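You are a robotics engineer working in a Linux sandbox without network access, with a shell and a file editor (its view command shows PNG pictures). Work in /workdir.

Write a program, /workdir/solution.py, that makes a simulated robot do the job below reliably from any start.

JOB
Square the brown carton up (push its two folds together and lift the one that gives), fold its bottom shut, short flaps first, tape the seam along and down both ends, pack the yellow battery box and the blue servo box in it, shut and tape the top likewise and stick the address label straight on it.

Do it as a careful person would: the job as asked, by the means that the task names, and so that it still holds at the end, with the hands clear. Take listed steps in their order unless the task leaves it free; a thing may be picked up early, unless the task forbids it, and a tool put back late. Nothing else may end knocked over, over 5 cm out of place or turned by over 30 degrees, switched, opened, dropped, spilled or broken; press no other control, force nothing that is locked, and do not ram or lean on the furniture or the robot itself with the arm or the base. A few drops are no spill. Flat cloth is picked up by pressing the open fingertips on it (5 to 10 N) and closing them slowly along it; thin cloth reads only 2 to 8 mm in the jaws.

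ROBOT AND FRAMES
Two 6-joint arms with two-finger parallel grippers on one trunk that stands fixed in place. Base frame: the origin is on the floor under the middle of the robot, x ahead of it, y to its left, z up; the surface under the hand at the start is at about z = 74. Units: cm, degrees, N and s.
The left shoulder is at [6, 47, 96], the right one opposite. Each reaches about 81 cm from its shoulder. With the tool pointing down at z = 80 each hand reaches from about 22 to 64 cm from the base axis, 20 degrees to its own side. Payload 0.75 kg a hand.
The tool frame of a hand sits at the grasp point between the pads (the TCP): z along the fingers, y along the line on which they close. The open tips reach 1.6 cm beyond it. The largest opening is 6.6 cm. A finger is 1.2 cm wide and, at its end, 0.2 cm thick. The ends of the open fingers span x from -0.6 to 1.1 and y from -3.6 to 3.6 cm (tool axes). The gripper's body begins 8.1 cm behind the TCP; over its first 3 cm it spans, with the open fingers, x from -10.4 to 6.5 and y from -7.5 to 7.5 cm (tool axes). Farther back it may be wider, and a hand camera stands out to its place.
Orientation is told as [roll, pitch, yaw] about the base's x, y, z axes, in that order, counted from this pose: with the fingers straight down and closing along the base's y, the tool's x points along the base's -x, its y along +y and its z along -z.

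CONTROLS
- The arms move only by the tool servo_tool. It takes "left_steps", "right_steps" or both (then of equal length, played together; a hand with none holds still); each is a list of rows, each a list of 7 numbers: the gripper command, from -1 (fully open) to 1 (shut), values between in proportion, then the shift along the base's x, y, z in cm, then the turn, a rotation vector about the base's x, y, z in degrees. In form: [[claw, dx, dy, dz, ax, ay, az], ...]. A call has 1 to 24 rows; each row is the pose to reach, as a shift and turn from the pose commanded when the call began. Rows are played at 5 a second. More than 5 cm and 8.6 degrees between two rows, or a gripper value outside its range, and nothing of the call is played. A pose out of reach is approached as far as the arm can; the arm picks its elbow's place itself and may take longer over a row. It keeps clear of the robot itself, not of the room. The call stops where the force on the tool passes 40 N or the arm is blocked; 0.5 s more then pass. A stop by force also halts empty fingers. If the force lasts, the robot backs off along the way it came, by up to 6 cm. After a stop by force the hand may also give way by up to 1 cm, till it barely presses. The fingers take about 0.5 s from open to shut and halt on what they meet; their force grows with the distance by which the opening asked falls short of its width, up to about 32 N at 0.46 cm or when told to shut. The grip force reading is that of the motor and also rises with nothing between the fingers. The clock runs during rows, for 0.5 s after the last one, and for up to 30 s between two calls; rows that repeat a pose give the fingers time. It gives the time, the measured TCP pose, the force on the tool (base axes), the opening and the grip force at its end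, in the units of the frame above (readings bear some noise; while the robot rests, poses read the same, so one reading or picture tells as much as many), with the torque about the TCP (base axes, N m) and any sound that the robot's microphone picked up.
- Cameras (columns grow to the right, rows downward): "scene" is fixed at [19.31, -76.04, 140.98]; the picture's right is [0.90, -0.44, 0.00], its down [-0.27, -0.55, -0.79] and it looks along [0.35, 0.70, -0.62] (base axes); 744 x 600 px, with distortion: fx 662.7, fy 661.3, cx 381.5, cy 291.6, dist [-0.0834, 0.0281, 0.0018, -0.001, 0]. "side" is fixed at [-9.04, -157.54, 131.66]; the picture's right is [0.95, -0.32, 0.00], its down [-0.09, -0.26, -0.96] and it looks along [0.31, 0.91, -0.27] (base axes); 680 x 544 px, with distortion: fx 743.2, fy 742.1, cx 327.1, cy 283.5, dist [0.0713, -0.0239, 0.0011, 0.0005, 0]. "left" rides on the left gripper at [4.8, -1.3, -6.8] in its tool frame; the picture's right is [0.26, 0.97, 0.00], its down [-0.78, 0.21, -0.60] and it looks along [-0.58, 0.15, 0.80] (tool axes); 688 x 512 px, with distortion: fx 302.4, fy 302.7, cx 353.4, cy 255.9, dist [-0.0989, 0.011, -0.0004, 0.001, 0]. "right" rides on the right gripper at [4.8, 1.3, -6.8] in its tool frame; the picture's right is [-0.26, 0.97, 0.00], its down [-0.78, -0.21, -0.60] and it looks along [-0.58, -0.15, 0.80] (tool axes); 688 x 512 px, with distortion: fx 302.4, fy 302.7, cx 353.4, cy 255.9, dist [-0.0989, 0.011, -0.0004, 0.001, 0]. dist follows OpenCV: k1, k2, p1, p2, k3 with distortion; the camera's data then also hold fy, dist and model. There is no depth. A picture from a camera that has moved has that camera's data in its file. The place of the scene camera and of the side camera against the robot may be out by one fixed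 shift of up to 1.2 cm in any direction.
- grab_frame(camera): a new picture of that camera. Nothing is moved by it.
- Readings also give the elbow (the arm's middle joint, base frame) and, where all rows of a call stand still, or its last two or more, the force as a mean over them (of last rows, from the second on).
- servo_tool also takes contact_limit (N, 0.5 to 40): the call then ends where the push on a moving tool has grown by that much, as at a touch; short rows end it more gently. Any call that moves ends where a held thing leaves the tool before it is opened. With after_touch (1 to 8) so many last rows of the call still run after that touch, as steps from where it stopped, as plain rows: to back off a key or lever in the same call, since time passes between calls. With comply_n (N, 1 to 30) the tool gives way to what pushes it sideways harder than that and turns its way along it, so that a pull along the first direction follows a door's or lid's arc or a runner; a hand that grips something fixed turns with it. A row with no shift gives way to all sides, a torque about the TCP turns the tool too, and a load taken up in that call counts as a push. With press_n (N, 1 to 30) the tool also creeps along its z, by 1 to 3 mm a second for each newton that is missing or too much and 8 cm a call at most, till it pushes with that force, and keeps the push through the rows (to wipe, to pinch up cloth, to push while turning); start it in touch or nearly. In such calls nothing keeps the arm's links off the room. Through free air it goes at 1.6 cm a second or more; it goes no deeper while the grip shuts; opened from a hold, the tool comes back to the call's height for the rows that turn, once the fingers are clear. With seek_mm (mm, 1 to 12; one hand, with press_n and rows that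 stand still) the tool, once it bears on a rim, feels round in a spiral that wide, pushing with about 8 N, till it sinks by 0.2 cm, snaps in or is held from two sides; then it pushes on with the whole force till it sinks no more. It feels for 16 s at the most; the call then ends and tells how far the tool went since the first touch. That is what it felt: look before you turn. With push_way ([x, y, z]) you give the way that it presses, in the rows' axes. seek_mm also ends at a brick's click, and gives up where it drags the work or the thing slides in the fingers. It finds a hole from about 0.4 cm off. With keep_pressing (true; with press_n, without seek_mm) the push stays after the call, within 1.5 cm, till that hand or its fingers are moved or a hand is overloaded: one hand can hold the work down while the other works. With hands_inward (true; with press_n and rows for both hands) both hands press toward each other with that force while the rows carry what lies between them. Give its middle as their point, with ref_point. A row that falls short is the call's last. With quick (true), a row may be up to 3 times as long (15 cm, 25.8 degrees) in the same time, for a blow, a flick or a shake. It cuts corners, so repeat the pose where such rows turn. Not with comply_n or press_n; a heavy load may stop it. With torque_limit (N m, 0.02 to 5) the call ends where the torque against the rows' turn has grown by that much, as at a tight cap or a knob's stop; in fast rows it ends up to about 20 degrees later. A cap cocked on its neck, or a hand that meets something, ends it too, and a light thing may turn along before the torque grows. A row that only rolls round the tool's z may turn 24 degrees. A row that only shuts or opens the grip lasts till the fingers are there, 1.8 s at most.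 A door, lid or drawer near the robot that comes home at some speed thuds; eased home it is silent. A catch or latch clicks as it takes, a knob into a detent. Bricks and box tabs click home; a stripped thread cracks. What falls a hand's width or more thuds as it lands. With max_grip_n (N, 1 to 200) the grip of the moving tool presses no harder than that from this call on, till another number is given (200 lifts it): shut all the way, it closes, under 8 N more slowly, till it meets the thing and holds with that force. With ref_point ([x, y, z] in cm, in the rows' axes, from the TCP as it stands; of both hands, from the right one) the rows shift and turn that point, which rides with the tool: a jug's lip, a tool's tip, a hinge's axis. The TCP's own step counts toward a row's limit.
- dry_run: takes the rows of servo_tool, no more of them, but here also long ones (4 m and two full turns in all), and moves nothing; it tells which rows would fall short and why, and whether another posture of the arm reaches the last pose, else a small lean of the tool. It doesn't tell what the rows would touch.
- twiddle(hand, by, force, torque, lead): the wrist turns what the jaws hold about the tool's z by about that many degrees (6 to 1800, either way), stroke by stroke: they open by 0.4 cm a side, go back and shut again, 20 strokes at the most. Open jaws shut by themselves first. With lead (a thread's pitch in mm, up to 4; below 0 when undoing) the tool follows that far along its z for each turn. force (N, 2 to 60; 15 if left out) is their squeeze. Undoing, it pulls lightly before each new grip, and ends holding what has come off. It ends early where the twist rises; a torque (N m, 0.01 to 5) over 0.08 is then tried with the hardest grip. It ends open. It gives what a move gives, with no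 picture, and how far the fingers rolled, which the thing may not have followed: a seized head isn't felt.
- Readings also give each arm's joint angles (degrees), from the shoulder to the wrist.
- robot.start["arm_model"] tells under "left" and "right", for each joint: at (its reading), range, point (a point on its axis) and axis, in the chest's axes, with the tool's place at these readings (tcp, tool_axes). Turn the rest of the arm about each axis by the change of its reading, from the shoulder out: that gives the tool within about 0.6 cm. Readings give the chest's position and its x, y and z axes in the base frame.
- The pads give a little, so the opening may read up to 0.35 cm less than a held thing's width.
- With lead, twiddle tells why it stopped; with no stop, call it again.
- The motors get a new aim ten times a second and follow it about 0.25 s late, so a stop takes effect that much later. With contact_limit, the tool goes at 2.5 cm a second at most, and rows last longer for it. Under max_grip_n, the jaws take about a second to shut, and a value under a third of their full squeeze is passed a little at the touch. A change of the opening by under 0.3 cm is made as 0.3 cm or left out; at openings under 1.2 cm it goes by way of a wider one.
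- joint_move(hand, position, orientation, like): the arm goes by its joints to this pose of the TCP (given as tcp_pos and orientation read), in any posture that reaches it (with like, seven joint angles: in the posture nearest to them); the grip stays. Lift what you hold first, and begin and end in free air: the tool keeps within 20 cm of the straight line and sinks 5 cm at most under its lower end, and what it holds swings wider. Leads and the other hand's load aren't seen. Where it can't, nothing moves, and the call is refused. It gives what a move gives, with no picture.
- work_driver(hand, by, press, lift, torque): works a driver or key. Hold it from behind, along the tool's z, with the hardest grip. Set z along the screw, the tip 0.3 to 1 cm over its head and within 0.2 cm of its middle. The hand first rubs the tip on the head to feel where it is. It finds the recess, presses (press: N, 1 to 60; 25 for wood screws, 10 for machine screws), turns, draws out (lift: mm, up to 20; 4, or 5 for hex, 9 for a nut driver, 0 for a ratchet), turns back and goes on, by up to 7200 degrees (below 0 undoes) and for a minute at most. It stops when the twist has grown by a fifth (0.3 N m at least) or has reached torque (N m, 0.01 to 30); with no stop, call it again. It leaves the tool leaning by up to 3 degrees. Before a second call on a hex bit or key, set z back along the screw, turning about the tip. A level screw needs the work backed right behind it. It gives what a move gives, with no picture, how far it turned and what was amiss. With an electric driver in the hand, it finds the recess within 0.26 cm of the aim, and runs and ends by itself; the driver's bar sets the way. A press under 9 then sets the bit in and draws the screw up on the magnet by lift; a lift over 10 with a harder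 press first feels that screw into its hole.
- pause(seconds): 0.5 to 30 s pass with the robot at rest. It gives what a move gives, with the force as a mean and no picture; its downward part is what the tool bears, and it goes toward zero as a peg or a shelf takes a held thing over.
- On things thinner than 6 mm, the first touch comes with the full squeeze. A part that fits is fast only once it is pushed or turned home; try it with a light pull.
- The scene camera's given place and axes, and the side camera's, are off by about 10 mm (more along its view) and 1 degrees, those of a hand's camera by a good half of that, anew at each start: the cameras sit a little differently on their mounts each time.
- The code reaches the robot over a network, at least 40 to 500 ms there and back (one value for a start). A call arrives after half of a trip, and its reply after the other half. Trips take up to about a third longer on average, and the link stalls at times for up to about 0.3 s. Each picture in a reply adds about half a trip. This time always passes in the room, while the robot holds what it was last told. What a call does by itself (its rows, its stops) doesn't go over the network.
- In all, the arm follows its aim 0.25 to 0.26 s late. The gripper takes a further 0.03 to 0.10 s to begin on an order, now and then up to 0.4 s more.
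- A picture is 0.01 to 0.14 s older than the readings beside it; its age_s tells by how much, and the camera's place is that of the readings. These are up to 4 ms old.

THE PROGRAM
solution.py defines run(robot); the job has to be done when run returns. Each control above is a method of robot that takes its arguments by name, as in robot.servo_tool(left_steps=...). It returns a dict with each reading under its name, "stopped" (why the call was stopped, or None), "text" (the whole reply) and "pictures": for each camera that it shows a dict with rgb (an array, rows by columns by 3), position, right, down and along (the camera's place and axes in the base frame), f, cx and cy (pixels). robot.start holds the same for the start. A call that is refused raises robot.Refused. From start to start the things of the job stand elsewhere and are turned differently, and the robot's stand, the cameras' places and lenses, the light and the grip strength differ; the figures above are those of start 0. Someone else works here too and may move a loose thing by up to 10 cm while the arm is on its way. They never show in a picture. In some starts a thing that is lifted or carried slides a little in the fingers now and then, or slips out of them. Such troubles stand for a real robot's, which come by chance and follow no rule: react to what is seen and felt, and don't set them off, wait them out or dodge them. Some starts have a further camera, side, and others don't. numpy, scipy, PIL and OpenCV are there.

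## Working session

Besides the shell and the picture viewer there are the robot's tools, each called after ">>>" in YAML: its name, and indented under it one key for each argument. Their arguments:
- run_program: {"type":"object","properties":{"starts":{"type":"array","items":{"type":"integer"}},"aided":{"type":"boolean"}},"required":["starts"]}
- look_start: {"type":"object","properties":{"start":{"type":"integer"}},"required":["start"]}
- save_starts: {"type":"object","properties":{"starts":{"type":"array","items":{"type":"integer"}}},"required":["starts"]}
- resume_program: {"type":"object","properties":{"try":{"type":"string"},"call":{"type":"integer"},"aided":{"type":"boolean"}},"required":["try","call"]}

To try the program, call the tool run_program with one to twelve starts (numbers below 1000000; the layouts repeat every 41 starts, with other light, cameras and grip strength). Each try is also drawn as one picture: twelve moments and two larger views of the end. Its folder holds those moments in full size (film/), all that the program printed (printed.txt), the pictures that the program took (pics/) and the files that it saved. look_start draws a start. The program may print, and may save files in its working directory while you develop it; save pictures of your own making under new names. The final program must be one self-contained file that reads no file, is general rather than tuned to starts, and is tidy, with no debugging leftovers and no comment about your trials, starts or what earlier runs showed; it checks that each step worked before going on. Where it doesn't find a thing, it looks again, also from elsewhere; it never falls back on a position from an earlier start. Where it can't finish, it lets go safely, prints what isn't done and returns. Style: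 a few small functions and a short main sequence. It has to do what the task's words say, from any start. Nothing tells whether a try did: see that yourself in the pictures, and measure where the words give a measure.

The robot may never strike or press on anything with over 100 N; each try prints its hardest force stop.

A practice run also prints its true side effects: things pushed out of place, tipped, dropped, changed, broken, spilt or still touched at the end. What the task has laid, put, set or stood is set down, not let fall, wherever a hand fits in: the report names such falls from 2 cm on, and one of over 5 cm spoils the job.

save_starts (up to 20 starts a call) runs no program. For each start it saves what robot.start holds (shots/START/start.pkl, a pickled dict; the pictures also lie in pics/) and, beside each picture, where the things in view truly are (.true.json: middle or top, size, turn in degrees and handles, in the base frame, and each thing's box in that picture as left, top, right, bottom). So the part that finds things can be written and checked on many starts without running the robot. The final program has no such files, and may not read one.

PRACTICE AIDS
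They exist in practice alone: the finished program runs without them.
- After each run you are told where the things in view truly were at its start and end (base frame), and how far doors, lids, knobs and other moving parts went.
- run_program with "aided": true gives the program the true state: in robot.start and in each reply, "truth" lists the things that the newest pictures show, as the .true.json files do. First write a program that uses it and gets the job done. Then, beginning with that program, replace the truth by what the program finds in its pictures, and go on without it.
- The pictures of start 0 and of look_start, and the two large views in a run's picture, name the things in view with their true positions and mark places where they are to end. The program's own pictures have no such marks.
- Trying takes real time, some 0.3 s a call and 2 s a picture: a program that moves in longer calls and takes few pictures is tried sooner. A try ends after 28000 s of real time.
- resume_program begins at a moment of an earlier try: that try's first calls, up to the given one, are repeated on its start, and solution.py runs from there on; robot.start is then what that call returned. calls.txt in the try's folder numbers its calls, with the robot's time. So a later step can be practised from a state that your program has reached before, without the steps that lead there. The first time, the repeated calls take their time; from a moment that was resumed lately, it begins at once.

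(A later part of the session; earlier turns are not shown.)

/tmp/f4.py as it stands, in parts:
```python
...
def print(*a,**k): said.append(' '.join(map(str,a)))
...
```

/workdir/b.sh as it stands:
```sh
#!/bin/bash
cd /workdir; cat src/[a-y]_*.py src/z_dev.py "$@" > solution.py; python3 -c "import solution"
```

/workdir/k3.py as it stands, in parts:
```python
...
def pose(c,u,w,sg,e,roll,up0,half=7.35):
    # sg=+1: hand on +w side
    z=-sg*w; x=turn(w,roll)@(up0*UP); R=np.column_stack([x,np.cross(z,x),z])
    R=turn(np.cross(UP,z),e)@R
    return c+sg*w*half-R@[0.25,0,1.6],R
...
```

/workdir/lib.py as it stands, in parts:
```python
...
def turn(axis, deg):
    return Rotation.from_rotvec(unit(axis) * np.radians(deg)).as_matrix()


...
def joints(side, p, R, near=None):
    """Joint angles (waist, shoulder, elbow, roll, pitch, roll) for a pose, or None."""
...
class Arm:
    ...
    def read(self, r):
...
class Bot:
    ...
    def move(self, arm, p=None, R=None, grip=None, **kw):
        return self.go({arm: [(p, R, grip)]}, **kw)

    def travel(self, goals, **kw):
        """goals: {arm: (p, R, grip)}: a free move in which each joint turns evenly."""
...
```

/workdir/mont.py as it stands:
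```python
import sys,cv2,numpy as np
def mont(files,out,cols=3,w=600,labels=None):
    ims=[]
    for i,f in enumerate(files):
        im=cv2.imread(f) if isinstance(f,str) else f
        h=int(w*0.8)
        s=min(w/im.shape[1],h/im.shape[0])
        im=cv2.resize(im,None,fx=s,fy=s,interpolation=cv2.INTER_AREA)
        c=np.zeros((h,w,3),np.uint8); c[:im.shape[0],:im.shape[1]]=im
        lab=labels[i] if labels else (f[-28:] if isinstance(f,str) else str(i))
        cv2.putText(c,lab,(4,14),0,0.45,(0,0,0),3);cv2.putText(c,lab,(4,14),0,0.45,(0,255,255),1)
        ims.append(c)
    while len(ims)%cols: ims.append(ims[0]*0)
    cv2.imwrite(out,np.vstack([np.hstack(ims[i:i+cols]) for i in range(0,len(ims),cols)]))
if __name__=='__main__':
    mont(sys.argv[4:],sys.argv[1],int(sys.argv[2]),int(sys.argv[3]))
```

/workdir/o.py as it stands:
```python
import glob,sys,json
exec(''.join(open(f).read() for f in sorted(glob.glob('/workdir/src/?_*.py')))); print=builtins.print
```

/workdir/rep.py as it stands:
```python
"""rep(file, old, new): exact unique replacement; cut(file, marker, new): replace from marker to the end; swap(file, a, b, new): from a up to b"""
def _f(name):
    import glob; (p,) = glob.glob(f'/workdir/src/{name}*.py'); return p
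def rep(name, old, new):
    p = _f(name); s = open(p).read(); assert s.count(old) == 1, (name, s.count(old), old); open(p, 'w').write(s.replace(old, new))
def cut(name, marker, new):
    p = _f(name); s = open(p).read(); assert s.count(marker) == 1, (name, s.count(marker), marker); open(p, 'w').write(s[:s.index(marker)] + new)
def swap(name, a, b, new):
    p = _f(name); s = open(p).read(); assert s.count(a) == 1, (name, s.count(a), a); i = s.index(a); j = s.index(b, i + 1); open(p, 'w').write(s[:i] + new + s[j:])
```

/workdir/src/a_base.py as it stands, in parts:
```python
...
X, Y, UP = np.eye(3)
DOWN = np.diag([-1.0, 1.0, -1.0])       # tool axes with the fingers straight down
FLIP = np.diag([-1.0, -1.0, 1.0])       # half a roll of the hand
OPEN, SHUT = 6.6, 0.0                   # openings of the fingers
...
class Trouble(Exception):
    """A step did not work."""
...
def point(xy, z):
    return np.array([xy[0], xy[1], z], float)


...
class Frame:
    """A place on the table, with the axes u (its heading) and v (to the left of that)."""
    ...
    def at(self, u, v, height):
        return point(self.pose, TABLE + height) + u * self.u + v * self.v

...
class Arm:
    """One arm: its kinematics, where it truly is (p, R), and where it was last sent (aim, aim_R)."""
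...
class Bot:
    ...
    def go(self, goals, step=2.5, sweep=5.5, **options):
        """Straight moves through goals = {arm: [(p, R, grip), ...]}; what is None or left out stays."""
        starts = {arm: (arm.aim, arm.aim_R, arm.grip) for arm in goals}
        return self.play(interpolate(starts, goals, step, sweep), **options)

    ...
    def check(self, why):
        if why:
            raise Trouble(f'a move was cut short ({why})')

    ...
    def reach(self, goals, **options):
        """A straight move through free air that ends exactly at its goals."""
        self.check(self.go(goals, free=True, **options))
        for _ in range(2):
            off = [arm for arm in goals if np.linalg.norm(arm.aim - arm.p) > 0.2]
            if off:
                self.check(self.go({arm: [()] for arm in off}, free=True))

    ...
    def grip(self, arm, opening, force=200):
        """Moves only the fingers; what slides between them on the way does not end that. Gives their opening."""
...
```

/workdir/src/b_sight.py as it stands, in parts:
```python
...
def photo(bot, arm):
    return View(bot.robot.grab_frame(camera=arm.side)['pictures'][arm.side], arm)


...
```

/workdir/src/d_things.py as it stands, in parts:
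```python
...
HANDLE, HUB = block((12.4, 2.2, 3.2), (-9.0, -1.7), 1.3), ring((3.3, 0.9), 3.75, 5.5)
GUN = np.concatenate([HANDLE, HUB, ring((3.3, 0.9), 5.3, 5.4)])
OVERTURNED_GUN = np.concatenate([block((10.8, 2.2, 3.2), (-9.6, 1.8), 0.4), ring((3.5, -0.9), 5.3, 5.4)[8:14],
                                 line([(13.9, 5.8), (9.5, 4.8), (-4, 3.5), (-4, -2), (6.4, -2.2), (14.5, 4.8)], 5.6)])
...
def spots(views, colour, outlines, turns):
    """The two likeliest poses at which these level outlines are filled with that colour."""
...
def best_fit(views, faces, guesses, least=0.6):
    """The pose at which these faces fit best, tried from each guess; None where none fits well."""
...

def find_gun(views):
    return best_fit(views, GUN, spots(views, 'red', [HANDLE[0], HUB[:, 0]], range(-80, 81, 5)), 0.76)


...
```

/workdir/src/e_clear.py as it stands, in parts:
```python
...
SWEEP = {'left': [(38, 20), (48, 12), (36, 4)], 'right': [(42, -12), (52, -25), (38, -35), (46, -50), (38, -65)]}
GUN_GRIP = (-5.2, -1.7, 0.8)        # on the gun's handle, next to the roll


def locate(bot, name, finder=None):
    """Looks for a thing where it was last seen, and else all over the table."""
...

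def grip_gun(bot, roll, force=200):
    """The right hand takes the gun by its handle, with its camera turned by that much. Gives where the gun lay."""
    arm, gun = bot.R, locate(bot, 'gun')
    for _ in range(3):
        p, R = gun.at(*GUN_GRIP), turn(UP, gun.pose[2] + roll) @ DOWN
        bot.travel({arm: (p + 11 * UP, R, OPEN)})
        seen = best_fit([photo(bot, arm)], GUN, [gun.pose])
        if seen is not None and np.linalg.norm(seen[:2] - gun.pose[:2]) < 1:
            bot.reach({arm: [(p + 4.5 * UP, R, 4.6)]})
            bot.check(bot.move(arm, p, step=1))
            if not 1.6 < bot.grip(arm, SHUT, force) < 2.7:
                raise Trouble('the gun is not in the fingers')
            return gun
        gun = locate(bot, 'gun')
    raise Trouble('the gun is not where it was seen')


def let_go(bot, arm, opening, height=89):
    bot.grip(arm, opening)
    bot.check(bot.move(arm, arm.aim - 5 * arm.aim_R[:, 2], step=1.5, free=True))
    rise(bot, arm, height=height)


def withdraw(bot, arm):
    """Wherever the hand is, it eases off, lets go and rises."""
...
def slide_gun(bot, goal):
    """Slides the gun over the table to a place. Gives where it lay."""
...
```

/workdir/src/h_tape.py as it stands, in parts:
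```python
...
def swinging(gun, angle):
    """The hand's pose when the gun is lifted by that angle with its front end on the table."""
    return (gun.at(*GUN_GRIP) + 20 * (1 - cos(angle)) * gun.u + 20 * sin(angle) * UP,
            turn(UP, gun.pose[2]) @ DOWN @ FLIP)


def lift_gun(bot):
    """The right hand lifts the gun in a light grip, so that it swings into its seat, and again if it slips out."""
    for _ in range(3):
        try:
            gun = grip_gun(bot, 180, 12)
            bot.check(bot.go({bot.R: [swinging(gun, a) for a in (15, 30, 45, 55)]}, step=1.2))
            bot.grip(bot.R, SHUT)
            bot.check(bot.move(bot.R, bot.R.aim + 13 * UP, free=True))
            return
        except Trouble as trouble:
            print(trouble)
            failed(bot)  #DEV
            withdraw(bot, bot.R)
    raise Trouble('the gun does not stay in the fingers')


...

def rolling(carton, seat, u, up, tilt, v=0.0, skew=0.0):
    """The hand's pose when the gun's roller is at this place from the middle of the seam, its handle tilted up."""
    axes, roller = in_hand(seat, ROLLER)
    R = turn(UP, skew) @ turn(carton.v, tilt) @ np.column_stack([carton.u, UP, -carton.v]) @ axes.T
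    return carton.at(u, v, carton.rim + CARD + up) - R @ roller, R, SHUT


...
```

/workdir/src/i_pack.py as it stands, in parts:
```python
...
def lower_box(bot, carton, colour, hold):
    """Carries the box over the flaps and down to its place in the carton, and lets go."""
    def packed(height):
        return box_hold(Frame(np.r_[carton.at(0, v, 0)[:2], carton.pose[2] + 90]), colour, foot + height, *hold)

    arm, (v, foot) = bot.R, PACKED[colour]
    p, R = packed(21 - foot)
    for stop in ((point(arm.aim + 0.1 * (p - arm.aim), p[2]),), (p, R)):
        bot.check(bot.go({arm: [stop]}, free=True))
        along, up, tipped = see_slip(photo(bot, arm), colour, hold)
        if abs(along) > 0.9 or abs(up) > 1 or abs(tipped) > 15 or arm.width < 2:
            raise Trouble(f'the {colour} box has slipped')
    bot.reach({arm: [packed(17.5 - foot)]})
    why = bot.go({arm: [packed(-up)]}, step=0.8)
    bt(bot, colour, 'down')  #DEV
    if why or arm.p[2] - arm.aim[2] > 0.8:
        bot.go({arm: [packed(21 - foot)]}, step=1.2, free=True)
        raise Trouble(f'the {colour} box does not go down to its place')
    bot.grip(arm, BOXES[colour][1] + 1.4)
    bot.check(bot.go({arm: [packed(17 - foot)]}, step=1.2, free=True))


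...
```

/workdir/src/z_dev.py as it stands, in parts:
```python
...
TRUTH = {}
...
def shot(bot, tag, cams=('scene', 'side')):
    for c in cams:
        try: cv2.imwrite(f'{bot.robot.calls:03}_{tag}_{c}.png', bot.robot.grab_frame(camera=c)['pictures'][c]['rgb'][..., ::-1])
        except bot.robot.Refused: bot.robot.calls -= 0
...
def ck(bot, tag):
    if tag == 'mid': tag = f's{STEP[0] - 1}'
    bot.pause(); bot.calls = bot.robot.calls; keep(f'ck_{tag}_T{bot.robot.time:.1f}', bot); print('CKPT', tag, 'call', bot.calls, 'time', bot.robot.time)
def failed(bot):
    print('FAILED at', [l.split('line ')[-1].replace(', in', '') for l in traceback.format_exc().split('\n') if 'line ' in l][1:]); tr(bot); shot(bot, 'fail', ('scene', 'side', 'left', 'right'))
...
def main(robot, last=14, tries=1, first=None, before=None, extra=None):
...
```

```bash
cd /workdir && cat > /tmp/p3.py <<'E'
exec(open('/workdir/rep.py').read())
rep('d', '''def find_gun(views):
    return best_fit(views, GUN, spots(views, 'red', [HANDLE[0], HUB[:, 0]], range(-80, 81, 5)), 0.76)
''', '''def find_gun(views, least=0.6):
    return best_fit(views, GUN, spots(views, 'red', [HANDLE[0], HUB[:, 0]], range(-80, 81, 5)), least)
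''')
rep('e', '''GUN_GRIP = (-5.2, -1.7, 0.8)        # on the gun's handle, next to the roll
''', '''GUN_GRIP = (-5.2, -1.7, 0.8)        # on the gun's handle, next to the roll
GUN_END = (-12.7, 1.8, 0.8)         # on the end of the handle, when the gun lies on its back
''')
swap('e', 'def grip_gun(', 'def let_go(', '''def grip_gun(bot, roll, force=200, finder=find_gun, faces=GUN, place=GUN_GRIP):
    """The right hand takes the gun by its handle, with its camera turned by that much. Gives where the gun lay."""
    arm = bot.R
    for _ in range(3):
        gun = locate(bot, 'gun', finder)
        p, R = gun.at(*place), turn(UP, gun.pose[2] + roll) @ DOWN
        bot.travel({arm: (p + 11 * UP, R, OPEN)})
        seen = best_fit([photo(bot, arm)], faces, [gun.pose])
        if seen is not None and np.linalg.norm(seen[:2] - gun.pose[:2]) < 1:
            bot.reach({arm: [(p + 4.5 * UP, R, 4.6)]})
            bot.check(bot.move(arm, p, step=1))
            if not 1.6 < bot.grip(arm, SHUT, force) < 2.7:
                raise Trouble('the gun is not in the fingers')
            return gun
    raise Trouble('the gun is not where it was seen')


''')
swap('h', 'def lift_gun(', 'def rolling(', '''def turn_gun_over(bot):
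    """A gun that lies on its back is hung from the end of its handle, turned round and laid down again."""
    arm, gun, R = bot.R, Frame(bot.parking['gun']), DOWN @ FLIP
    grip_gun(bot, 0, 12, find_overturned_gun, OVERTURNED_GUN, GUN_END)
    bot.check(bot.move(arm, arm.aim + 33 * UP, step=1.2, free=True))
    shot(bot, 'hung')  #DEV
    bot.grip(arm, SHUT)
    bot.travel({arm: (gun.at(0, -1.7, 31), turn(Y, -35) @ R, SHUT)})
    shot(bot, 'tilted')  #DEV
    bot.check(bot.go({arm: [(gun.at(-2, -1.7, 25),), (gun.at(-12.7, -1.7, 16), R), (gun.at(-12.7, -1.7, 1.3),)]},
                     step=0.8))
    shot(bot, 'laid')  #DEV
    let_go(bot, arm, 4.6)
    bot.places['gun'] = gun.pose


def rescue_gun(bot):
    """Brings a gun that has slipped from the hand back to where it is kept, right side up."""
    withdraw(bot, bot.R)
    try:
        locate(bot, 'gun', lambda views: find_gun(views, 0.76))
    except Trouble:
        turn_gun_over(bot)
    if np.any(np.abs(bot.places['gun'] - bot.parking['gun']) > (5, 5, 10)):
        slide_gun(bot, bot.parking['gun'])


def lift_gun(bot):
    """The right hand lifts the gun in a light grip, so that it swings into its seat, and again if it slips out."""
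    for _ in range(3):
        try:
            gun = grip_gun(bot, 180, 12)
            bot.check(bot.go({bot.R: [swinging(gun, a) for a in (15, 30, 45, 55)]}, step=1.2))
            bot.grip(bot.R, SHUT)
            bot.check(bot.move(bot.R, bot.R.aim + 13 * UP, free=True))
            return
        except Trouble as trouble:
            print(trouble)
            failed(bot)  #DEV
            rescue_gun(bot)
    raise Trouble('the gun does not stay in the fingers')


def lay_gun(bot):
    gun = Frame(bot.parking['gun'])
    p, R = swinging(gun, 50)
    bot.places['gun'] = gun.pose
    try:
        bot.travel({bot.R: (p + 14 * UP, R, SHUT)})
        bot.reach({bot.R: [(p + 3 * UP,)]})
        bot.check(bot.go({bot.R: [swinging(gun, a) for a in (45, 30, 15, 2)]}, step=0.8))
        let_go(bot, bot.R, 4.6)
    except Trouble as trouble:
        print(trouble)
        failed(bot)  #DEV
        with contextlib.suppress(Trouble):
            rescue_gun(bot)


''')
rep('i', '''    p, R = packed(21 - foot)
    for stop in ((point(arm.aim + 0.1 * (p - arm.aim), p[2]),), (p, R)):
        bot.check(bot.go({arm: [stop]}, free=True))
''', '''    p, R = packed(21 - foot)
    inland = np.maximum(arm.aim, (46, -99, 0))      # it goes up well away from the table's edge
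    for stops in ([(inland,), (point(inland + 0.1 * (p - inland), p[2]),)], [(p, R)]):
        bot.check(bot.go({arm: stops}, free=True))
''')
E
python3 /tmp/p3.py; cat > e_flip2.py <<'E'
def overturn(bot):
    arm, gun, R = bot.R, Frame(bot.parking['gun']), DOWN @ FLIP
    grip_gun(bot, 0, 12, place=(-12.7, -1.7, 0.8))
    bot.check(bot.move(arm, arm.aim + 33 * UP, step=1.2, free=True)); shot(bot, 'hung0'); print(TRUTH['red tape gun'])
    bot.grip(arm, SHUT)
    bot.travel({arm: (gun.at(0, 8, 31), turn(Y, -35) @ R, SHUT)}); shot(bot, 'tilted0'); print(TRUTH['red tape gun'])
    bot.check(bot.go({arm: [(gun.at(-2, 8, 25),), (gun.at(-12.7, 8, 16), R), (gun.at(-12.7, 8, 1.3),)]}, step=0.8)); shot(bot, 'laid0'); print(TRUTH['red tape gun'])
    let_go(bot, arm, 4.6); shot(bot, 'left0'); print(TRUTH['red tape gun'])
    ck(bot, 's1')
    rescue_gun(bot); shot(bot, 'rescued'); print(TRUTH['red tape gun'])
    slide_gun(bot, bot.places['home'])
def run(robot): main(robot, last=1, tries=1, extra=overturn)
E
./b.sh e_flip2.py; cat > /tmp/k1.py <<'E'
exec(open('/workdir/o.py').read())
a=Arm('right')
for y in (-58,-63):
    g=Frame((45,y,0)); R=DOWN@FLIP
    q=None
    for p,RR in ((g.at(0,-1.7,31),turn(Y,-35)@R),(g.at(-2,-1.7,25),turn(Y,-35)@R),(g.at(-7,-1.7,20),turn(Y,-17)@R),(g.at(-12.7,-1.7,16),R),(g.at(-12.7,-1.7,1.3),R)):
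        q=a.joints(p,RR,q); print(y,q.round(0),RR[:,2].round(2))
E
python3 /tmp/k1.py
```

```text
-58 [-26. -12. 109.  18.  52. 147.] [ 0.57  0.   -0.82]
-58 [-27. -12. 122.  23.  41. 139.] [ 0.57  0.   -0.82]
-58 [-26.  -9. 123.  10.  52. 149.] [ 0.29  0.   -0.96]
-58 [-26.  -5. 125.   0.  60. 154.] [ 0.  0. -1.]
-58 [-26.  17. 134.   0.  30. 154.] [ 0.  0. -1.]
-63 [-34.  -7. 104.  23.  55. 138.] [ 0.57  0.   -0.82]
-63 [-36.  -8. 117.  28.  45. 129.] [ 0.57  0.   -0.82]
-63 [-35.  -5. 117.  12.  53. 139.] [ 0.29  0.   -0.96]
-63 [-34.  -1. 120.   0.  61. 146.] [ 0.  0. -1.]
-63 [-34.  20. 128.   0.  32. 146.] [ 0.  0. -1.]
```

>>> run_program:
  starts: [246,247]
  aided: true

```text
start 246: the program ran to its end; ended at 289 s after 108 calls; force stops 0; side effects: none; picture: runs/126_start246/film.png
truly, at the start (base frame, cm): brown carton middle [37.7, -12.9, 74.2], turned -77.0 degrees; yellow battery box middle [42.9, 8.9, 75.7], turned 88.0 degrees; brown carton inside top [33.9, -13.8, 81.3], turned -77.0 degrees; blue servo box middle [30.2, 3.8, 75.4], turned -118.0 degrees; address label middle [53.6, 7.5, 81.5], turned -87.0 degrees; brown carton back wall middle [41.0, -26.5, 75.1], turned to 178.0 degrees (shut 90.0, open 0.0); brown carton back bottom flap middle [33.0, -28.4, 75.1], turned to 0.0 degrees (shut 90.0, open 0.0); brown carton right wall middle [41.7, -29.4, 74.4], turned to 2.0 degrees (shut 90.0, open 0.0); brown carton back top flap middle [48.9, -24.6, 75.1], turned to 0.0 degrees (shut 90.0, open 0.0); brown carton right bottom flap middle [34.1, -31.2, 74.4], turned to -0.0 degrees (shut 90.0, open 0.0); brown carton right top flap middle [49.2, -27.7, 74.4], turned to -0.0 degrees (shut 90.0, open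 0.0); brown carton front bottom flap middle [29.8, -14.7, 74.2], turned to 0.0 degrees (shut 90.0, open 0.0); brown carton left wall middle [37.1, -9.9, 74.8], turned to 2.0 degrees (shut 90.0, open 0.0); brown carton left bottom flap middle [29.5, -11.7, 74.8], turned to 0.0 degrees (shut 90.0, open 0.0); brown carton front top flap middle [45.7, -11.0, 74.2], turned to 0.0 degrees (shut 90.0, open 0.0); brown carton left top flap middle [44.6, -8.2, 74.8], turned to 0.0 degrees (shut 90.0, open 0.0)
truly, at the end (base frame, cm): brown carton middle [37.7, -12.9, 74.2], turned -77.0 degrees; yellow battery box middle [42.9, 8.9, 75.7], turned 88.0 degrees; brown carton inside top [33.9, -13.8, 81.3], turned -77.0 degrees; blue servo box middle [30.2, 3.8, 75.4], turned -118.0 degrees; address label middle [53.6, 7.5, 81.5], turned -87.0 degrees; red tape gun middle [39.3, -47.4, 76.7], turned -4.0 degrees; brown carton right bottom flap middle [34.1, -31.2, 74.4], turned to -0.0 degrees (shut 90.0, open 0.0); brown carton right wall middle [41.7, -29.4, 74.4], turned to 2.0 degrees (shut 90.0, open 0.0); brown carton back bottom flap middle [33.0, -28.4, 75.1], turned to 0.0 degrees (shut 90.0, open 0.0); brown carton back wall middle [41.0, -26.5, 75.1], turned to 178.0 degrees (shut 90.0, open 0.0); brown carton right top flap middle [49.2, -27.7, 74.4], turned to -0.0 degrees (shut 90.0, open 0.0); brown carton back top flap middle [48.9, -24.6, 75.1], turned to 0.0 degrees (shut 90.0, open 0.0); brown carton front bottom flap middle [29.8, -14.7, 74.2], turned to 0.0 degrees (shut 90.0, open 0.0)
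truly, parts that move: brown carton back wall turns from 90 (shut) to 0 (open) degrees: 178 at the start, 178 to 178 on the way, 178 at the end; brown carton back bottom flap turns from 90 (shut) to 0 (open) degrees: 0 at the start, 0 to 0 on the way, 0 at the end; brown carton right wall turns from 90 (shut) to 0 (open) degrees: 2 at the start, 2 to 2 on the way, 2 at the end; brown carton back top flap turns from 90 (shut) to 0 (open) degrees: 0 at the start, 0 to 0 on the way, 0 at the end; brown carton right bottom flap turns from 90 (shut) to 0 (open) degrees: -0 at the start, -0 to -0 on the way, -0 at the end; brown carton right top flap turns from 90 (shut) to 0 (open) degrees: -0 at the start, -0 to -0 on the way, -0 at the end; brown carton front bottom flap turns from 90 (shut) to 0 (open) degrees: 0 at the start, 0 to 0 on the way, 0 at the end; brown carton left wall turns from 90 (shut) to 0 (open) degrees: 2 at the start, 2 to 2 on the way, 2 at the end

start 247: the program ran to its end; ended at 281 s after 113 calls; force stops 0; side effects: none; picture: runs/126_start247/film.png
truly, at the start (base frame, cm): brown carton middle [44.4, 2.6, 74.2], turned -99.0 degrees; yellow battery box middle [45.4, 21.2, 75.7], turned 25.0 degrees; brown carton inside top [40.5, 3.3, 81.3], turned -99.0 degrees; blue servo box middle [33.7, 26.7, 75.4], turned 150.0 degrees; address label middle [59.0, 22.4, 81.5], turned -81.0 degrees; brown carton back bottom flap middle [34.1, -9.8, 75.1], turned to 0.0 degrees (shut 90.0, open 0.0); brown carton right bottom flap middle [34.0, -12.9, 74.4], turned to -0.0 degrees (shut 90.0, open 0.0); brown carton back wall middle [42.1, -11.2, 75.1], turned to 178.0 degrees (shut 90.0, open 0.0); label feeder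 middle [61.6, 22.9, 77.7], turned -81.0 degrees; brown carton right wall middle [41.6, -14.1, 74.4], turned to 2.0 degrees (shut 90.0, open 0.0); brown carton front bottom flap middle [36.4, 4.0, 74.2], turned to 0.0 degrees (shut 90.0, open 0.0); brown carton left bottom flap middle [37.3, 6.9, 74.8], turned to 0.0 degrees (shut 90.0, open 0.0); brown carton back top flap middle [50.2, -12.5, 75.1], turned to 0.0 degrees (shut 90.0, open 0.0); brown carton left wall middle [44.9, 5.6, 74.8], turned to 2.0 degrees (shut 90.0, open 0.0); brown carton right top flap middle [49.3, -15.4, 74.4], turned to -0.0 degrees (shut 90.0, open 0.0); brown carton front top flap middle [52.5, 1.3, 74.2], turned to 0.0 degrees (shut 90.0, open 0.0)
truly, at the end (base frame, cm): brown carton middle [44.4, 2.6, 74.2], turned -99.0 degrees; yellow battery box middle [45.4, 21.2, 75.7], turned 25.0 degrees; brown carton inside top [40.5, 3.3, 81.3], turned -99.0 degrees; blue servo box middle [33.7, 26.7, 75.4], turned 150.0 degrees; address label middle [59.0, 22.4, 81.5], turned -81.0 degrees; red tape gun middle [44.9, -51.5, 76.7], turned 0.0 degrees; brown carton right wall middle [41.6, -14.1, 74.4], turned to 2.0 degrees (shut 90.0, open 0.0); brown carton right bottom flap middle [34.0, -12.9, 74.4], turned to -0.0 degrees (shut 90.0, open 0.0); brown carton right top flap middle [49.3, -15.4, 74.4], turned to -0.0 degrees (shut 90.0, open 0.0); brown carton back wall middle [42.1, -11.2, 75.1], turned to 178.0 degrees (shut 90.0, open 0.0); brown carton back bottom flap middle [34.1, -9.8, 75.1], turned to 0.0 degrees (shut 90.0, open 0.0); brown carton back top flap middle [50.2, -12.5, 75.1], turned to 0.0 degrees (shut 90.0, open 0.0)
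truly, parts that move: brown carton back bottom flap turns from 90 (shut) to 0 (open) degrees: 0 at the start, 0 to 0 on the way, 0 at the end; brown carton right bottom flap turns from 90 (shut) to 0 (open) degrees: -0 at the start, -0 to -0 on the way, -0 at the end; brown carton back wall turns from 90 (shut) to 0 (open) degrees: 178 at the start, 178 to 178 on the way, 178 at the end; brown carton right wall turns from 90 (shut) to 0 (open) degrees: 2 at the start, 2 to 2 on the way, 2 at the end; brown carton front bottom flap turns from 90 (shut) to 0 (open) degrees: 0 at the start, 0 to 0 on the way, 0 at the end; brown carton left bottom flap turns from 90 (shut) to 0 (open) degrees: 0 at the start, 0 to 0 on the way, 0 at the end; brown carton back top flap turns from 90 (shut) to 0 (open) degrees: 0 at the start, 0 to 0 on the way, 0 at the end; brown carton left wall turns from 90 (shut) to 0 (open) degrees: 2 at the start, 2 to 2 on the way, 2 at the end
```

```bash
cd /workdir && for s in 246 247; do awk '/CKPT s1/{f=1} f' runs/126_start$s/log.txt | cut -c1-210; done; python3 mont.py v/a.png 4 400 $(ls runs/126_start246/*_side.png runs/126_start247/*_side.png 2>/dev/null | head -16)
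```

```text
CKPT s1 call 84 time 241.0
   fits [ 44.85 -58.33   1.43] 1.10 [1.1 1.1]
   seen gun [ 44.85 -58.33   1.43] err [0.07 0.  ] 0.1 z 76.9
   fits [ 44.82 -58.36   1.28] 1.08 [1.08 1.08]
{'name': 'red tape gun', 'centre': [31.9, -59.6, 95.2], 'size': [30.7, 12.5, 5.8], 'yaw': -148.0, 'tilt': 98, 'foot_top_z': [79.2, 111.2], 'handles': [[33.2, -60.5, 104.5]], 'call': 98}
{'name': 'red tape gun', 'centre': [44.2, -51.5, 92.0], 'size': [30.7, 12.5, 5.8], 'yaw': 22.0, 'tilt': 102, 'foot_top_z': [75.8, 108.1], 'handles': [[42.4, -50.6, 101.3]], 'call': 103}
    ![104] stopped in row 18 (right hand): the held thing left the tool; the commanded pose is now th stopped in row 18 (right hand): the held thing left the tool; the commanded pose is now the measured one
BUG Traceback (most recent call last):
  File "solution.py", line 2170, in main
    try: extra(bot)
         ~~~~~^^^^^
  File "solution.py", line 2200, in overturn
    bot.check(bot.go({arm: [(gun.at(-2, 8, 25),), (gun.at(-12.7, 8, 16), R), (gun.at(-12.7, 8, 1.3),)]}, step=0.8)); shot(bot, 'laid0'); print(TRUTH['red tape gun'])
    ~~~~~~~~~^^^^^^^^^^^^^^^^^^^^^^^^^^^^^^^^^^^^^^^^^^^^^^^^^^^^^^^^^^^^^^^^^^^^^^^^^^^^^^^^^^^^^^^^^^^^^^^^^^^^^^
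  File "solution.py", line 315, in check
    raise Trouble(f'a move was cut short ({why})')
<run_path>.Trouble: a move was cut short (stopped in row 18 (right hand): the held thing left the tool; the commanded pose is now the measured one)

[104]  lw=2 C(38.1 -12.8 74.2) -77 t0
END
CKPT s1 call 84 time 229.4
   fits [ 44.8  -57.59   1.27] 1.10 [1.1  0.81 1.1  0.81]
   seen gun [ 44.8  -57.59   1.27] err [-0.22 -0.05] -0.7 z 76.9
   fits [ 44.9  -57.64   1.04] 1.09 [1.09 1.09]
{'name': 'red tape gun', 'centre': [30.8, -57.6, 95.3], 'size': [30.7, 12.5, 5.8], 'yaw': -173.0, 'tilt': 97, 'foot_top_z': [79.7, 111.0], 'handles': [[32.0, -59.2, 104.6]], 'call': 97}
{'name': 'red tape gun', 'centre': [47.4, -52.0, 92.8], 'size': [30.7, 12.5, 5.8], 'yaw': -1.0, 'tilt': 111, 'foot_top_z': [77.4, 108.2], 'handles': [[44.2, -50.2, 101.5]], 'call': 102}
{'name': 'red tape gun', 'centre': [44.9, -51.8, 76.7], 'size': [30.7, 12.5, 5.8], 'yaw': 0.0, 'tilt': 176, 'foot_top_z': [72.8, 80.7], 'handles': [[35.6, -50.1, 76.1]], 'call': 106}
    ![109]  right hand out of reach, approached as far as the arm can: row 2 (row 2: joint 6 at its end (1 is at the shoulder); short by 1.2 cm and 1.0 degrees)
BUG Traceback (most recent call last):
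  File "solution.py", line 2170, in main
    try: extra(bot)
         ~~~~~^^^^^
  File "solution.py", line 2201, in overturn
    let_go(bot, arm, 4.6); shot(bot, 'left0'); print(TRUTH['red tape gun'])
    ~~~~~~^^^^^^^^^^^^^^^
  File "solution.py", line 927, in let_go
    rise(bot, arm, height=height)
    ~~~~^^^^^^^^^^^^^^^^^^^^^^^^^
  File "solution.py", line 577, in rise
    bot.check(bot.move(arm, p, free=True))
    ~~~~~~~~~^^^^^^^^^^^^^^^^^^^^^^^^^^^^^
  File "solution.py", line 315, in check
    raise Trouble(f'a move was cut short ({why})')
<run_path>.Trouble: a move was cut short (out of reach)

[109]  lw=2 C(44.5 2.9 74.2) -98 t0
END
```

View /workdir/v/a.png

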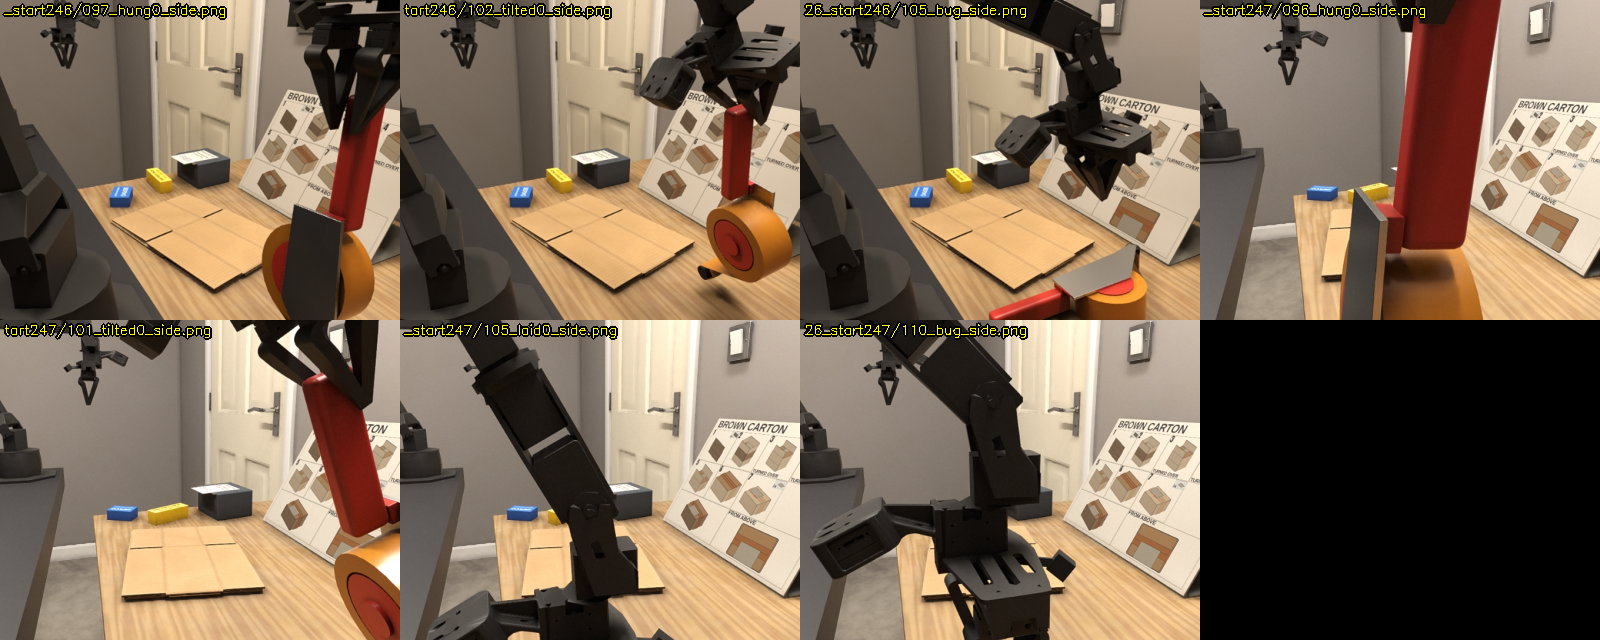

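```bash
cd /workdir && cat > /tmp/p4.py <<'E'
exec(open('/workdir/rep.py').read())
rep('e', "GUN_END = (-12.7, 1.8, 0.8) ", "GUN_END = (-11.5, 1.8, 0.8) ")
swap('h', "    bot.travel({arm: (gun.at(0, -1.7, 31)", "    shot(bot, 'laid')", '''    path = [(gun.at(u, -1.7, height), turn(Y, -lean) @ R, SHUT) for u, height, lean in
            ((2, 31, 35), (0, 27, 35), (-6, 24, 25), (-11.5, 17, 10), (-11.5, 1.9, 0))]
    bot.travel({arm: path[0]})
    shot(bot, 'tilted')  #DEV
    bot.check(bot.go({arm: path}, step=0.8))
''')
E
python3 /tmp/p4.py; cat > e_flip2.py <<'E'
def overturn(bot):
    arm, gun, R = bot.R, Frame(np.add(bot.parking['gun'], (0, 0, 12))), turn(UP, 12) @ DOWN @ FLIP
    grip_gun(bot, 0, 12, place=(-11.5, -1.7, 1.9))
    bot.check(bot.move(arm, arm.aim + 33 * UP, step=1.2, free=True))
    bot.grip(arm, SHUT)
    path = [(gun.at(u, 3, height), turn(gun.v, -lean) @ R, SHUT) for u, height, lean in
            ((2, 31, 35), (0, 27, 35), (-6, 24, 25), (-11.5, 17, 10), (-11.5, 1.0, 0))]
    bot.travel({arm: path[0]}); shot(bot, 'tilted0'); print(TRUTH['red tape gun'])
    print(bot.go({arm: path}, step=0.8)); shot(bot, 'laid0'); print(TRUTH['red tape gun'])
    ck(bot, 's1')
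    rescue_gun(bot); shot(bot, 'rescued'); print(TRUTH['red tape gun'])
    slide_gun(bot, bot.places['home'])
def run(robot): main(robot, last=1, tries=1, extra=overturn)
E
./b.sh e_flip2.py; sed -n '/^def turn_gun_over/,/^def rescue/p' src/h_tape.py
```

```text
def turn_gun_over(bot):
    """A gun that lies on its back is hung from the end of its handle, turned round and laid down again."""
    arm, gun, R = bot.R, Frame(bot.parking['gun']), DOWN @ FLIP
    grip_gun(bot, 0, 12, find_overturned_gun, OVERTURNED_GUN, GUN_END)
    bot.check(bot.move(arm, arm.aim + 33 * UP, step=1.2, free=True))
    shot(bot, 'hung')  #DEV
    bot.grip(arm, SHUT)
    path = [(gun.at(u, -1.7, height), turn(Y, -lean) @ R, SHUT) for u, height, lean in
            ((2, 31, 35), (0, 27, 35), (-6, 24, 25), (-11.5, 17, 10), (-11.5, 1.9, 0))]
    bot.travel({arm: path[0]})
    shot(bot, 'tilted')  #DEV
    bot.check(bot.go({arm: path}, step=0.8))
    shot(bot, 'laid')  #DEV
    let_go(bot, arm, 4.6)
    bot.places['gun'] = gun.pose


def rescue_gun(bot):
```

>>> run_program:
  starts: [246,247,248]
  aided: true

```text
start 246: the program ran to its end; ended at 412 s after 164 calls; force stops 0; side effects: none; picture: runs/127_start246/film.png
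truly, at the start (base frame, cm): brown carton middle [37.7, -12.9, 74.2], turned -77.0 degrees; yellow battery box middle [42.9, 8.9, 75.7], turned 88.0 degrees; brown carton inside top [33.9, -13.8, 81.3], turned -77.0 degrees; blue servo box middle [30.2, 3.8, 75.4], turned -118.0 degrees; address label middle [53.6, 7.5, 81.5], turned -87.0 degrees; brown carton back wall middle [41.0, -26.5, 75.1], turned to 178.0 degrees (shut 90.0, open 0.0); brown carton back bottom flap middle [33.0, -28.4, 75.1], turned to 0.0 degrees (shut 90.0, open 0.0); brown carton right wall middle [41.7, -29.4, 74.4], turned to 2.0 degrees (shut 90.0, open 0.0); brown carton back top flap middle [48.9, -24.6, 75.1], turned to 0.0 degrees (shut 90.0, open 0.0); brown carton right bottom flap middle [34.1, -31.2, 74.4], turned to -0.0 degrees (shut 90.0, open 0.0); brown carton right top flap middle [49.2, -27.7, 74.4], turned to -0.0 degrees (shut 90.0, open 0.0); brown carton front bottom flap middle [29.8, -14.7, 74.2], turned to 0.0 degrees (shut 90.0, open 0.0); brown carton left wall middle [37.1, -9.9, 74.8], turned to 2.0 degrees (shut 90.0, open 0.0); brown carton left bottom flap middle [29.5, -11.7, 74.8], turned to 0.0 degrees (shut 90.0, open 0.0); brown carton front top flap middle [45.7, -11.0, 74.2], turned to 0.0 degrees (shut 90.0, open 0.0); brown carton left top flap middle [44.6, -8.2, 74.8], turned to 0.0 degrees (shut 90.0, open 0.0)
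truly, at the end (base frame, cm): brown carton middle [37.7, -12.9, 74.2], turned -77.0 degrees; yellow battery box middle [42.9, 8.9, 75.7], turned 88.0 degrees; brown carton inside top [33.9, -13.8, 81.3], turned -77.0 degrees; blue servo box middle [30.2, 3.8, 75.4], turned -118.0 degrees; address label middle [53.6, 7.5, 81.5], turned -87.0 degrees; label feeder middle [56.2, 7.6, 77.7], turned -87.0 degrees; red tape gun middle [46.0, -57.0, 76.7], turned 12.0 degrees; brown carton right bottom flap middle [34.1, -31.2, 74.4], turned to -0.0 degrees (shut 90.0, open 0.0); brown carton left top flap middle [44.6, -8.2, 74.8], turned to 0.0 degrees (shut 90.0, open 0.0); brown carton back bottom flap middle [33.0, -28.4, 75.1], turned to 0.0 degrees (shut 90.0, open 0.0); brown carton left wall middle [37.1, -9.9, 74.8], turned to 2.0 degrees (shut 90.0, open 0.0); brown carton right wall middle [41.7, -29.4, 74.4], turned to 2.0 degrees (shut 90.0, open 0.0); brown carton front top flap middle [45.7, -11.0, 74.2], turned to 0.0 degrees (shut 90.0, open 0.0); brown carton back wall middle [41.0, -26.5, 75.1], turned to 178.0 degrees (shut 90.0, open 0.0); brown carton left bottom flap middle [29.5, -11.7, 74.8], turned to 0.0 degrees (shut 90.0, open 0.0)
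truly, parts that move: brown carton back wall turns from 90 (shut) to 0 (open) degrees: 178 at the start, 178 to 178 on the way, 178 at the end; brown carton back bottom flap turns from 90 (shut) to 0 (open) degrees: 0 at the start, 0 to 0 on the way, 0 at the end; brown carton right wall turns from 90 (shut) to 0 (open) degrees: 2 at the start, 2 to 2 on the way, 2 at the end; brown carton back top flap turns from 90 (shut) to 0 (open) degrees: 0 at the start, 0 to 0 on the way, 0 at the end; brown carton right bottom flap turns from 90 (shut) to 0 (open) degrees: -0 at the start, -0 to -0 on the way, -0 at the end; brown carton right top flap turns from 90 (shut) to 0 (open) degrees: -0 at the start, -0 to -0 on the way, -0 at the end; brown carton front bottom flap turns from 90 (shut) to 0 (open) degrees: 0 at the start, 0 to 0 on the way, 0 at the end; brown carton left wall turns from 90 (shut) to 0 (open) degrees: 2 at the start, 2 to 2 on the way, 2 at the end

start 247: the program ran to its end; ended at 448 s after 189 calls; force stops 0; side effects: none; picture: runs/127_start247/film.png
truly, at the start (base frame, cm): brown carton middle [44.4, 2.6, 74.2], turned -99.0 degrees; yellow battery box middle [45.4, 21.2, 75.7], turned 25.0 degrees; brown carton inside top [40.5, 3.3, 81.3], turned -99.0 degrees; blue servo box middle [33.7, 26.7, 75.4], turned 150.0 degrees; address label middle [59.0, 22.4, 81.5], turned -81.0 degrees; brown carton back bottom flap middle [34.1, -9.8, 75.1], turned to 0.0 degrees (shut 90.0, open 0.0); brown carton right bottom flap middle [34.0, -12.9, 74.4], turned to -0.0 degrees (shut 90.0, open 0.0); brown carton back wall middle [42.1, -11.2, 75.1], turned to 178.0 degrees (shut 90.0, open 0.0); label feeder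 middle [61.6, 22.9, 77.7], turned -81.0 degrees; brown carton right wall middle [41.6, -14.1, 74.4], turned to 2.0 degrees (shut 90.0, open 0.0); brown carton front bottom flap middle [36.4, 4.0, 74.2], turned to 0.0 degrees (shut 90.0, open 0.0); brown carton left bottom flap middle [37.3, 6.9, 74.8], turned to 0.0 degrees (shut 90.0, open 0.0); brown carton back top flap middle [50.2, -12.5, 75.1], turned to 0.0 degrees (shut 90.0, open 0.0); brown carton left wall middle [44.9, 5.6, 74.8], turned to 2.0 degrees (shut 90.0, open 0.0); brown carton right top flap middle [49.3, -15.4, 74.4], turned to -0.0 degrees (shut 90.0, open 0.0); brown carton front top flap middle [52.5, 1.3, 74.2], turned to 0.0 degrees (shut 90.0, open 0.0)
truly, at the end (base frame, cm): brown carton middle [44.4, 2.6, 74.2], turned -99.0 degrees; yellow battery box middle [45.4, 21.2, 75.7], turned 25.0 degrees; brown carton inside top [40.5, 3.3, 81.3], turned -99.0 degrees; blue servo box middle [33.7, 26.7, 75.4], turned 150.0 degrees; address label middle [59.0, 22.4, 81.5], turned -81.0 degrees; red tape gun middle [50.9, -29.4, 76.9], turned -1.0 degrees; brown carton right top flap middle [49.3, -15.4, 74.4], turned to -0.0 degrees (shut 90.0, open 0.0); brown carton back top flap middle [50.2, -12.5, 75.1], turned to 0.0 degrees (shut 90.0, open 0.0); brown carton right wall middle [41.6, -14.1, 74.4], turned to 2.0 degrees (shut 90.0, open 0.0); brown carton back wall middle [42.1, -11.2, 75.1], turned to 178.0 degrees (shut 90.0, open 0.0); brown carton right bottom flap middle [34.0, -12.9, 74.4], turned to -0.0 degrees (shut 90.0, open 0.0); brown carton back bottom flap middle [34.1, -9.8, 75.1], turned to 0.0 degrees (shut 90.0, open 0.0); carton leaflet middle [78.8, -8.1,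 87.3], turned -90.0 degrees; brown carton front top flap middle [52.5, 1.3, 74.2], turned to 0.0 degrees (shut 90.0, open 0.0); brown carton left top flap middle [52.6, 4.3, 74.8], turned to 0.0 degrees (shut 90.0, open 0.0); brown carton left wall middle [44.9, 5.6, 74.8], turned to 2.0 degrees (shut 90.0, open 0.0)
truly, parts that move: brown carton back bottom flap turns from 90 (shut) to 0 (open) degrees: 0 at the start, 0 to 0 on the way, 0 at the end; brown carton right bottom flap turns from 90 (shut) to 0 (open) degrees: -0 at the start, -0 to -0 on the way, -0 at the end; brown carton back wall turns from 90 (shut) to 0 (open) degrees: 178 at the start, 178 to 178 on the way, 178 at the end; brown carton right wall turns from 90 (shut) to 0 (open) degrees: 2 at the start, 2 to 2 on the way, 2 at the end; brown carton front bottom flap turns from 90 (shut) to 0 (open) degrees: 0 at the start, 0 to 0 on the way, 0 at the end; brown carton left bottom flap turns from 90 (shut) to 0 (open) degrees: 0 at the start, 0 to 0 on the way, 0 at the end; brown carton back top flap turns from 90 (shut) to 0 (open) degrees: 0 at the start, 0 to 0 on the way, 0 at the end; brown carton left wall turns from 90 (shut) to 0 (open) degrees: 2 at the start, 2 to 2 on the way, 2 at the end

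start 248: the program ran to its end; ended at 471 s after 194 calls; force stops 0; side effects: none; picture: runs/127_start248/film.png
truly, at the start (base frame, cm): brown carton middle [41.2, -9.3, 74.2], turned -98.0 degrees; yellow battery box middle [40.4, 17.5, 75.7], turned -170.0 degrees; brown carton inside top [37.3, -8.7, 81.3], turned -98.0 degrees; blue servo box middle [28.7, 10.3, 75.4], turned -108.0 degrees; address label middle [56.1, 13.8, 81.5], turned -99.0 degrees; label feeder middle [58.7, 13.4, 77.7], turned -99.0 degrees; brown carton front bottom flap middle [33.2, -8.2, 74.2], turned to 0.0 degrees (shut 90.0, open 0.0); brown carton left bottom flap middle [34.0, -5.2, 74.8], turned to 0.0 degrees (shut 90.0, open 0.0); brown carton back bottom flap middle [31.3, -22.0, 75.1], turned to 0.0 degrees (shut 90.0, open 0.0); brown carton left wall middle [41.7, -6.3, 74.8], turned to 2.0 degrees (shut 90.0, open 0.0); brown carton back wall middle [39.3, -23.1, 75.1], turned to 178.0 degrees (shut 90.0, open 0.0); brown carton right bottom flap middle [31.2, -25.0, 74.4], turned to -0.0 degrees (shut 90.0, open 0.0); brown carton right wall middle [38.9, -26.1, 74.4], turned to 2.0 degrees (shut 90.0, open 0.0); brown carton left top flap middle [49.3, -7.4, 74.8], turned to 0.0 degrees (shut 90.0, open 0.0); brown carton front top flap middle [49.3, -10.4, 74.2], turned to 0.0 degrees (shut 90.0, open 0.0); brown carton back top flap middle [47.4, -24.3, 75.1], turned to 0.0 degrees (shut 90.0, open 0.0)
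truly, at the end (base frame, cm): brown carton middle [41.2, -9.3, 74.2], turned -98.0 degrees; yellow battery box middle [40.4, 17.5, 75.7], turned -170.0 degrees; brown carton inside top [37.3, -8.7, 81.3], turned -98.0 degrees; blue servo box middle [28.7, 10.3, 75.4], turned -108.0 degrees; address label middle [56.1, 13.8, 81.5], turned -99.0 degrees; red tape gun middle [45.5, -43.6, 76.9], turned 3.0 degrees; brown carton right wall middle [38.9, -26.1, 74.4], turned to 2.0 degrees (shut 90.0, open 0.0); brown carton back wall middle [39.3, -23.1, 75.1], turned to 178.0 degrees (shut 90.0, open 0.0); brown carton right bottom flap middle [31.2, -25.0, 74.4], turned to -0.0 degrees (shut 90.0, open 0.0); brown carton right top flap middle [46.6, -27.2, 74.4], turned to -0.0 degrees (shut 90.0, open 0.0); brown carton back bottom flap middle [31.3, -22.0, 75.1], turned to 0.0 degrees (shut 90.0, open 0.0); brown carton back top flap middle [47.4, -24.3, 75.1], turned to 0.0 degrees (shut 90.0, open 0.0); brown carton front bottom flap middle [33.2, -8.2, 74.2], turned to 0.0 degrees (shut 90.0, open 0.0); brown carton front top flap middle [49.3, -10.4, 74.2], turned to 0.0 degrees (shut 90.0, open 0.0); brown carton left wall middle [41.7, -6.3, 74.8], turned to 2.0 degrees (shut 90.0, open 0.0); brown carton left bottom flap middle [34.0, -5.2, 74.8], turned to 0.0 degrees (shut 90.0, open 0.0)
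truly, parts that move: brown carton front bottom flap turns from 90 (shut) to 0 (open) degrees: 0 at the start, 0 to 0 on the way, 0 at the end; brown carton left bottom flap turns from 90 (shut) to 0 (open) degrees: 0 at the start, 0 to 0 on the way, 0 at the end; brown carton back bottom flap turns from 90 (shut) to 0 (open) degrees: 0 at the start, 0 to 0 on the way, 0 at the end; brown carton left wall turns from 90 (shut) to 0 (open) degrees: 2 at the start, 2 to 2 on the way, 2 at the end; brown carton back wall turns from 90 (shut) to 0 (open) degrees: 178 at the start, 178 to 178 on the way, 178 at the end; brown carton right bottom flap turns from 90 (shut) to 0 (open) degrees: -0 at the start, -0 to -0 on the way, -0 at the end; brown carton right wall turns from 90 (shut) to 0 (open) degrees: 2 at the start, 2 to 2 on the way, 2 at the end; brown carton left top flap turns from 90 (shut) to 0 (open) degrees: 0 at the start, 0 to 0 on the way, 0 at the end
```

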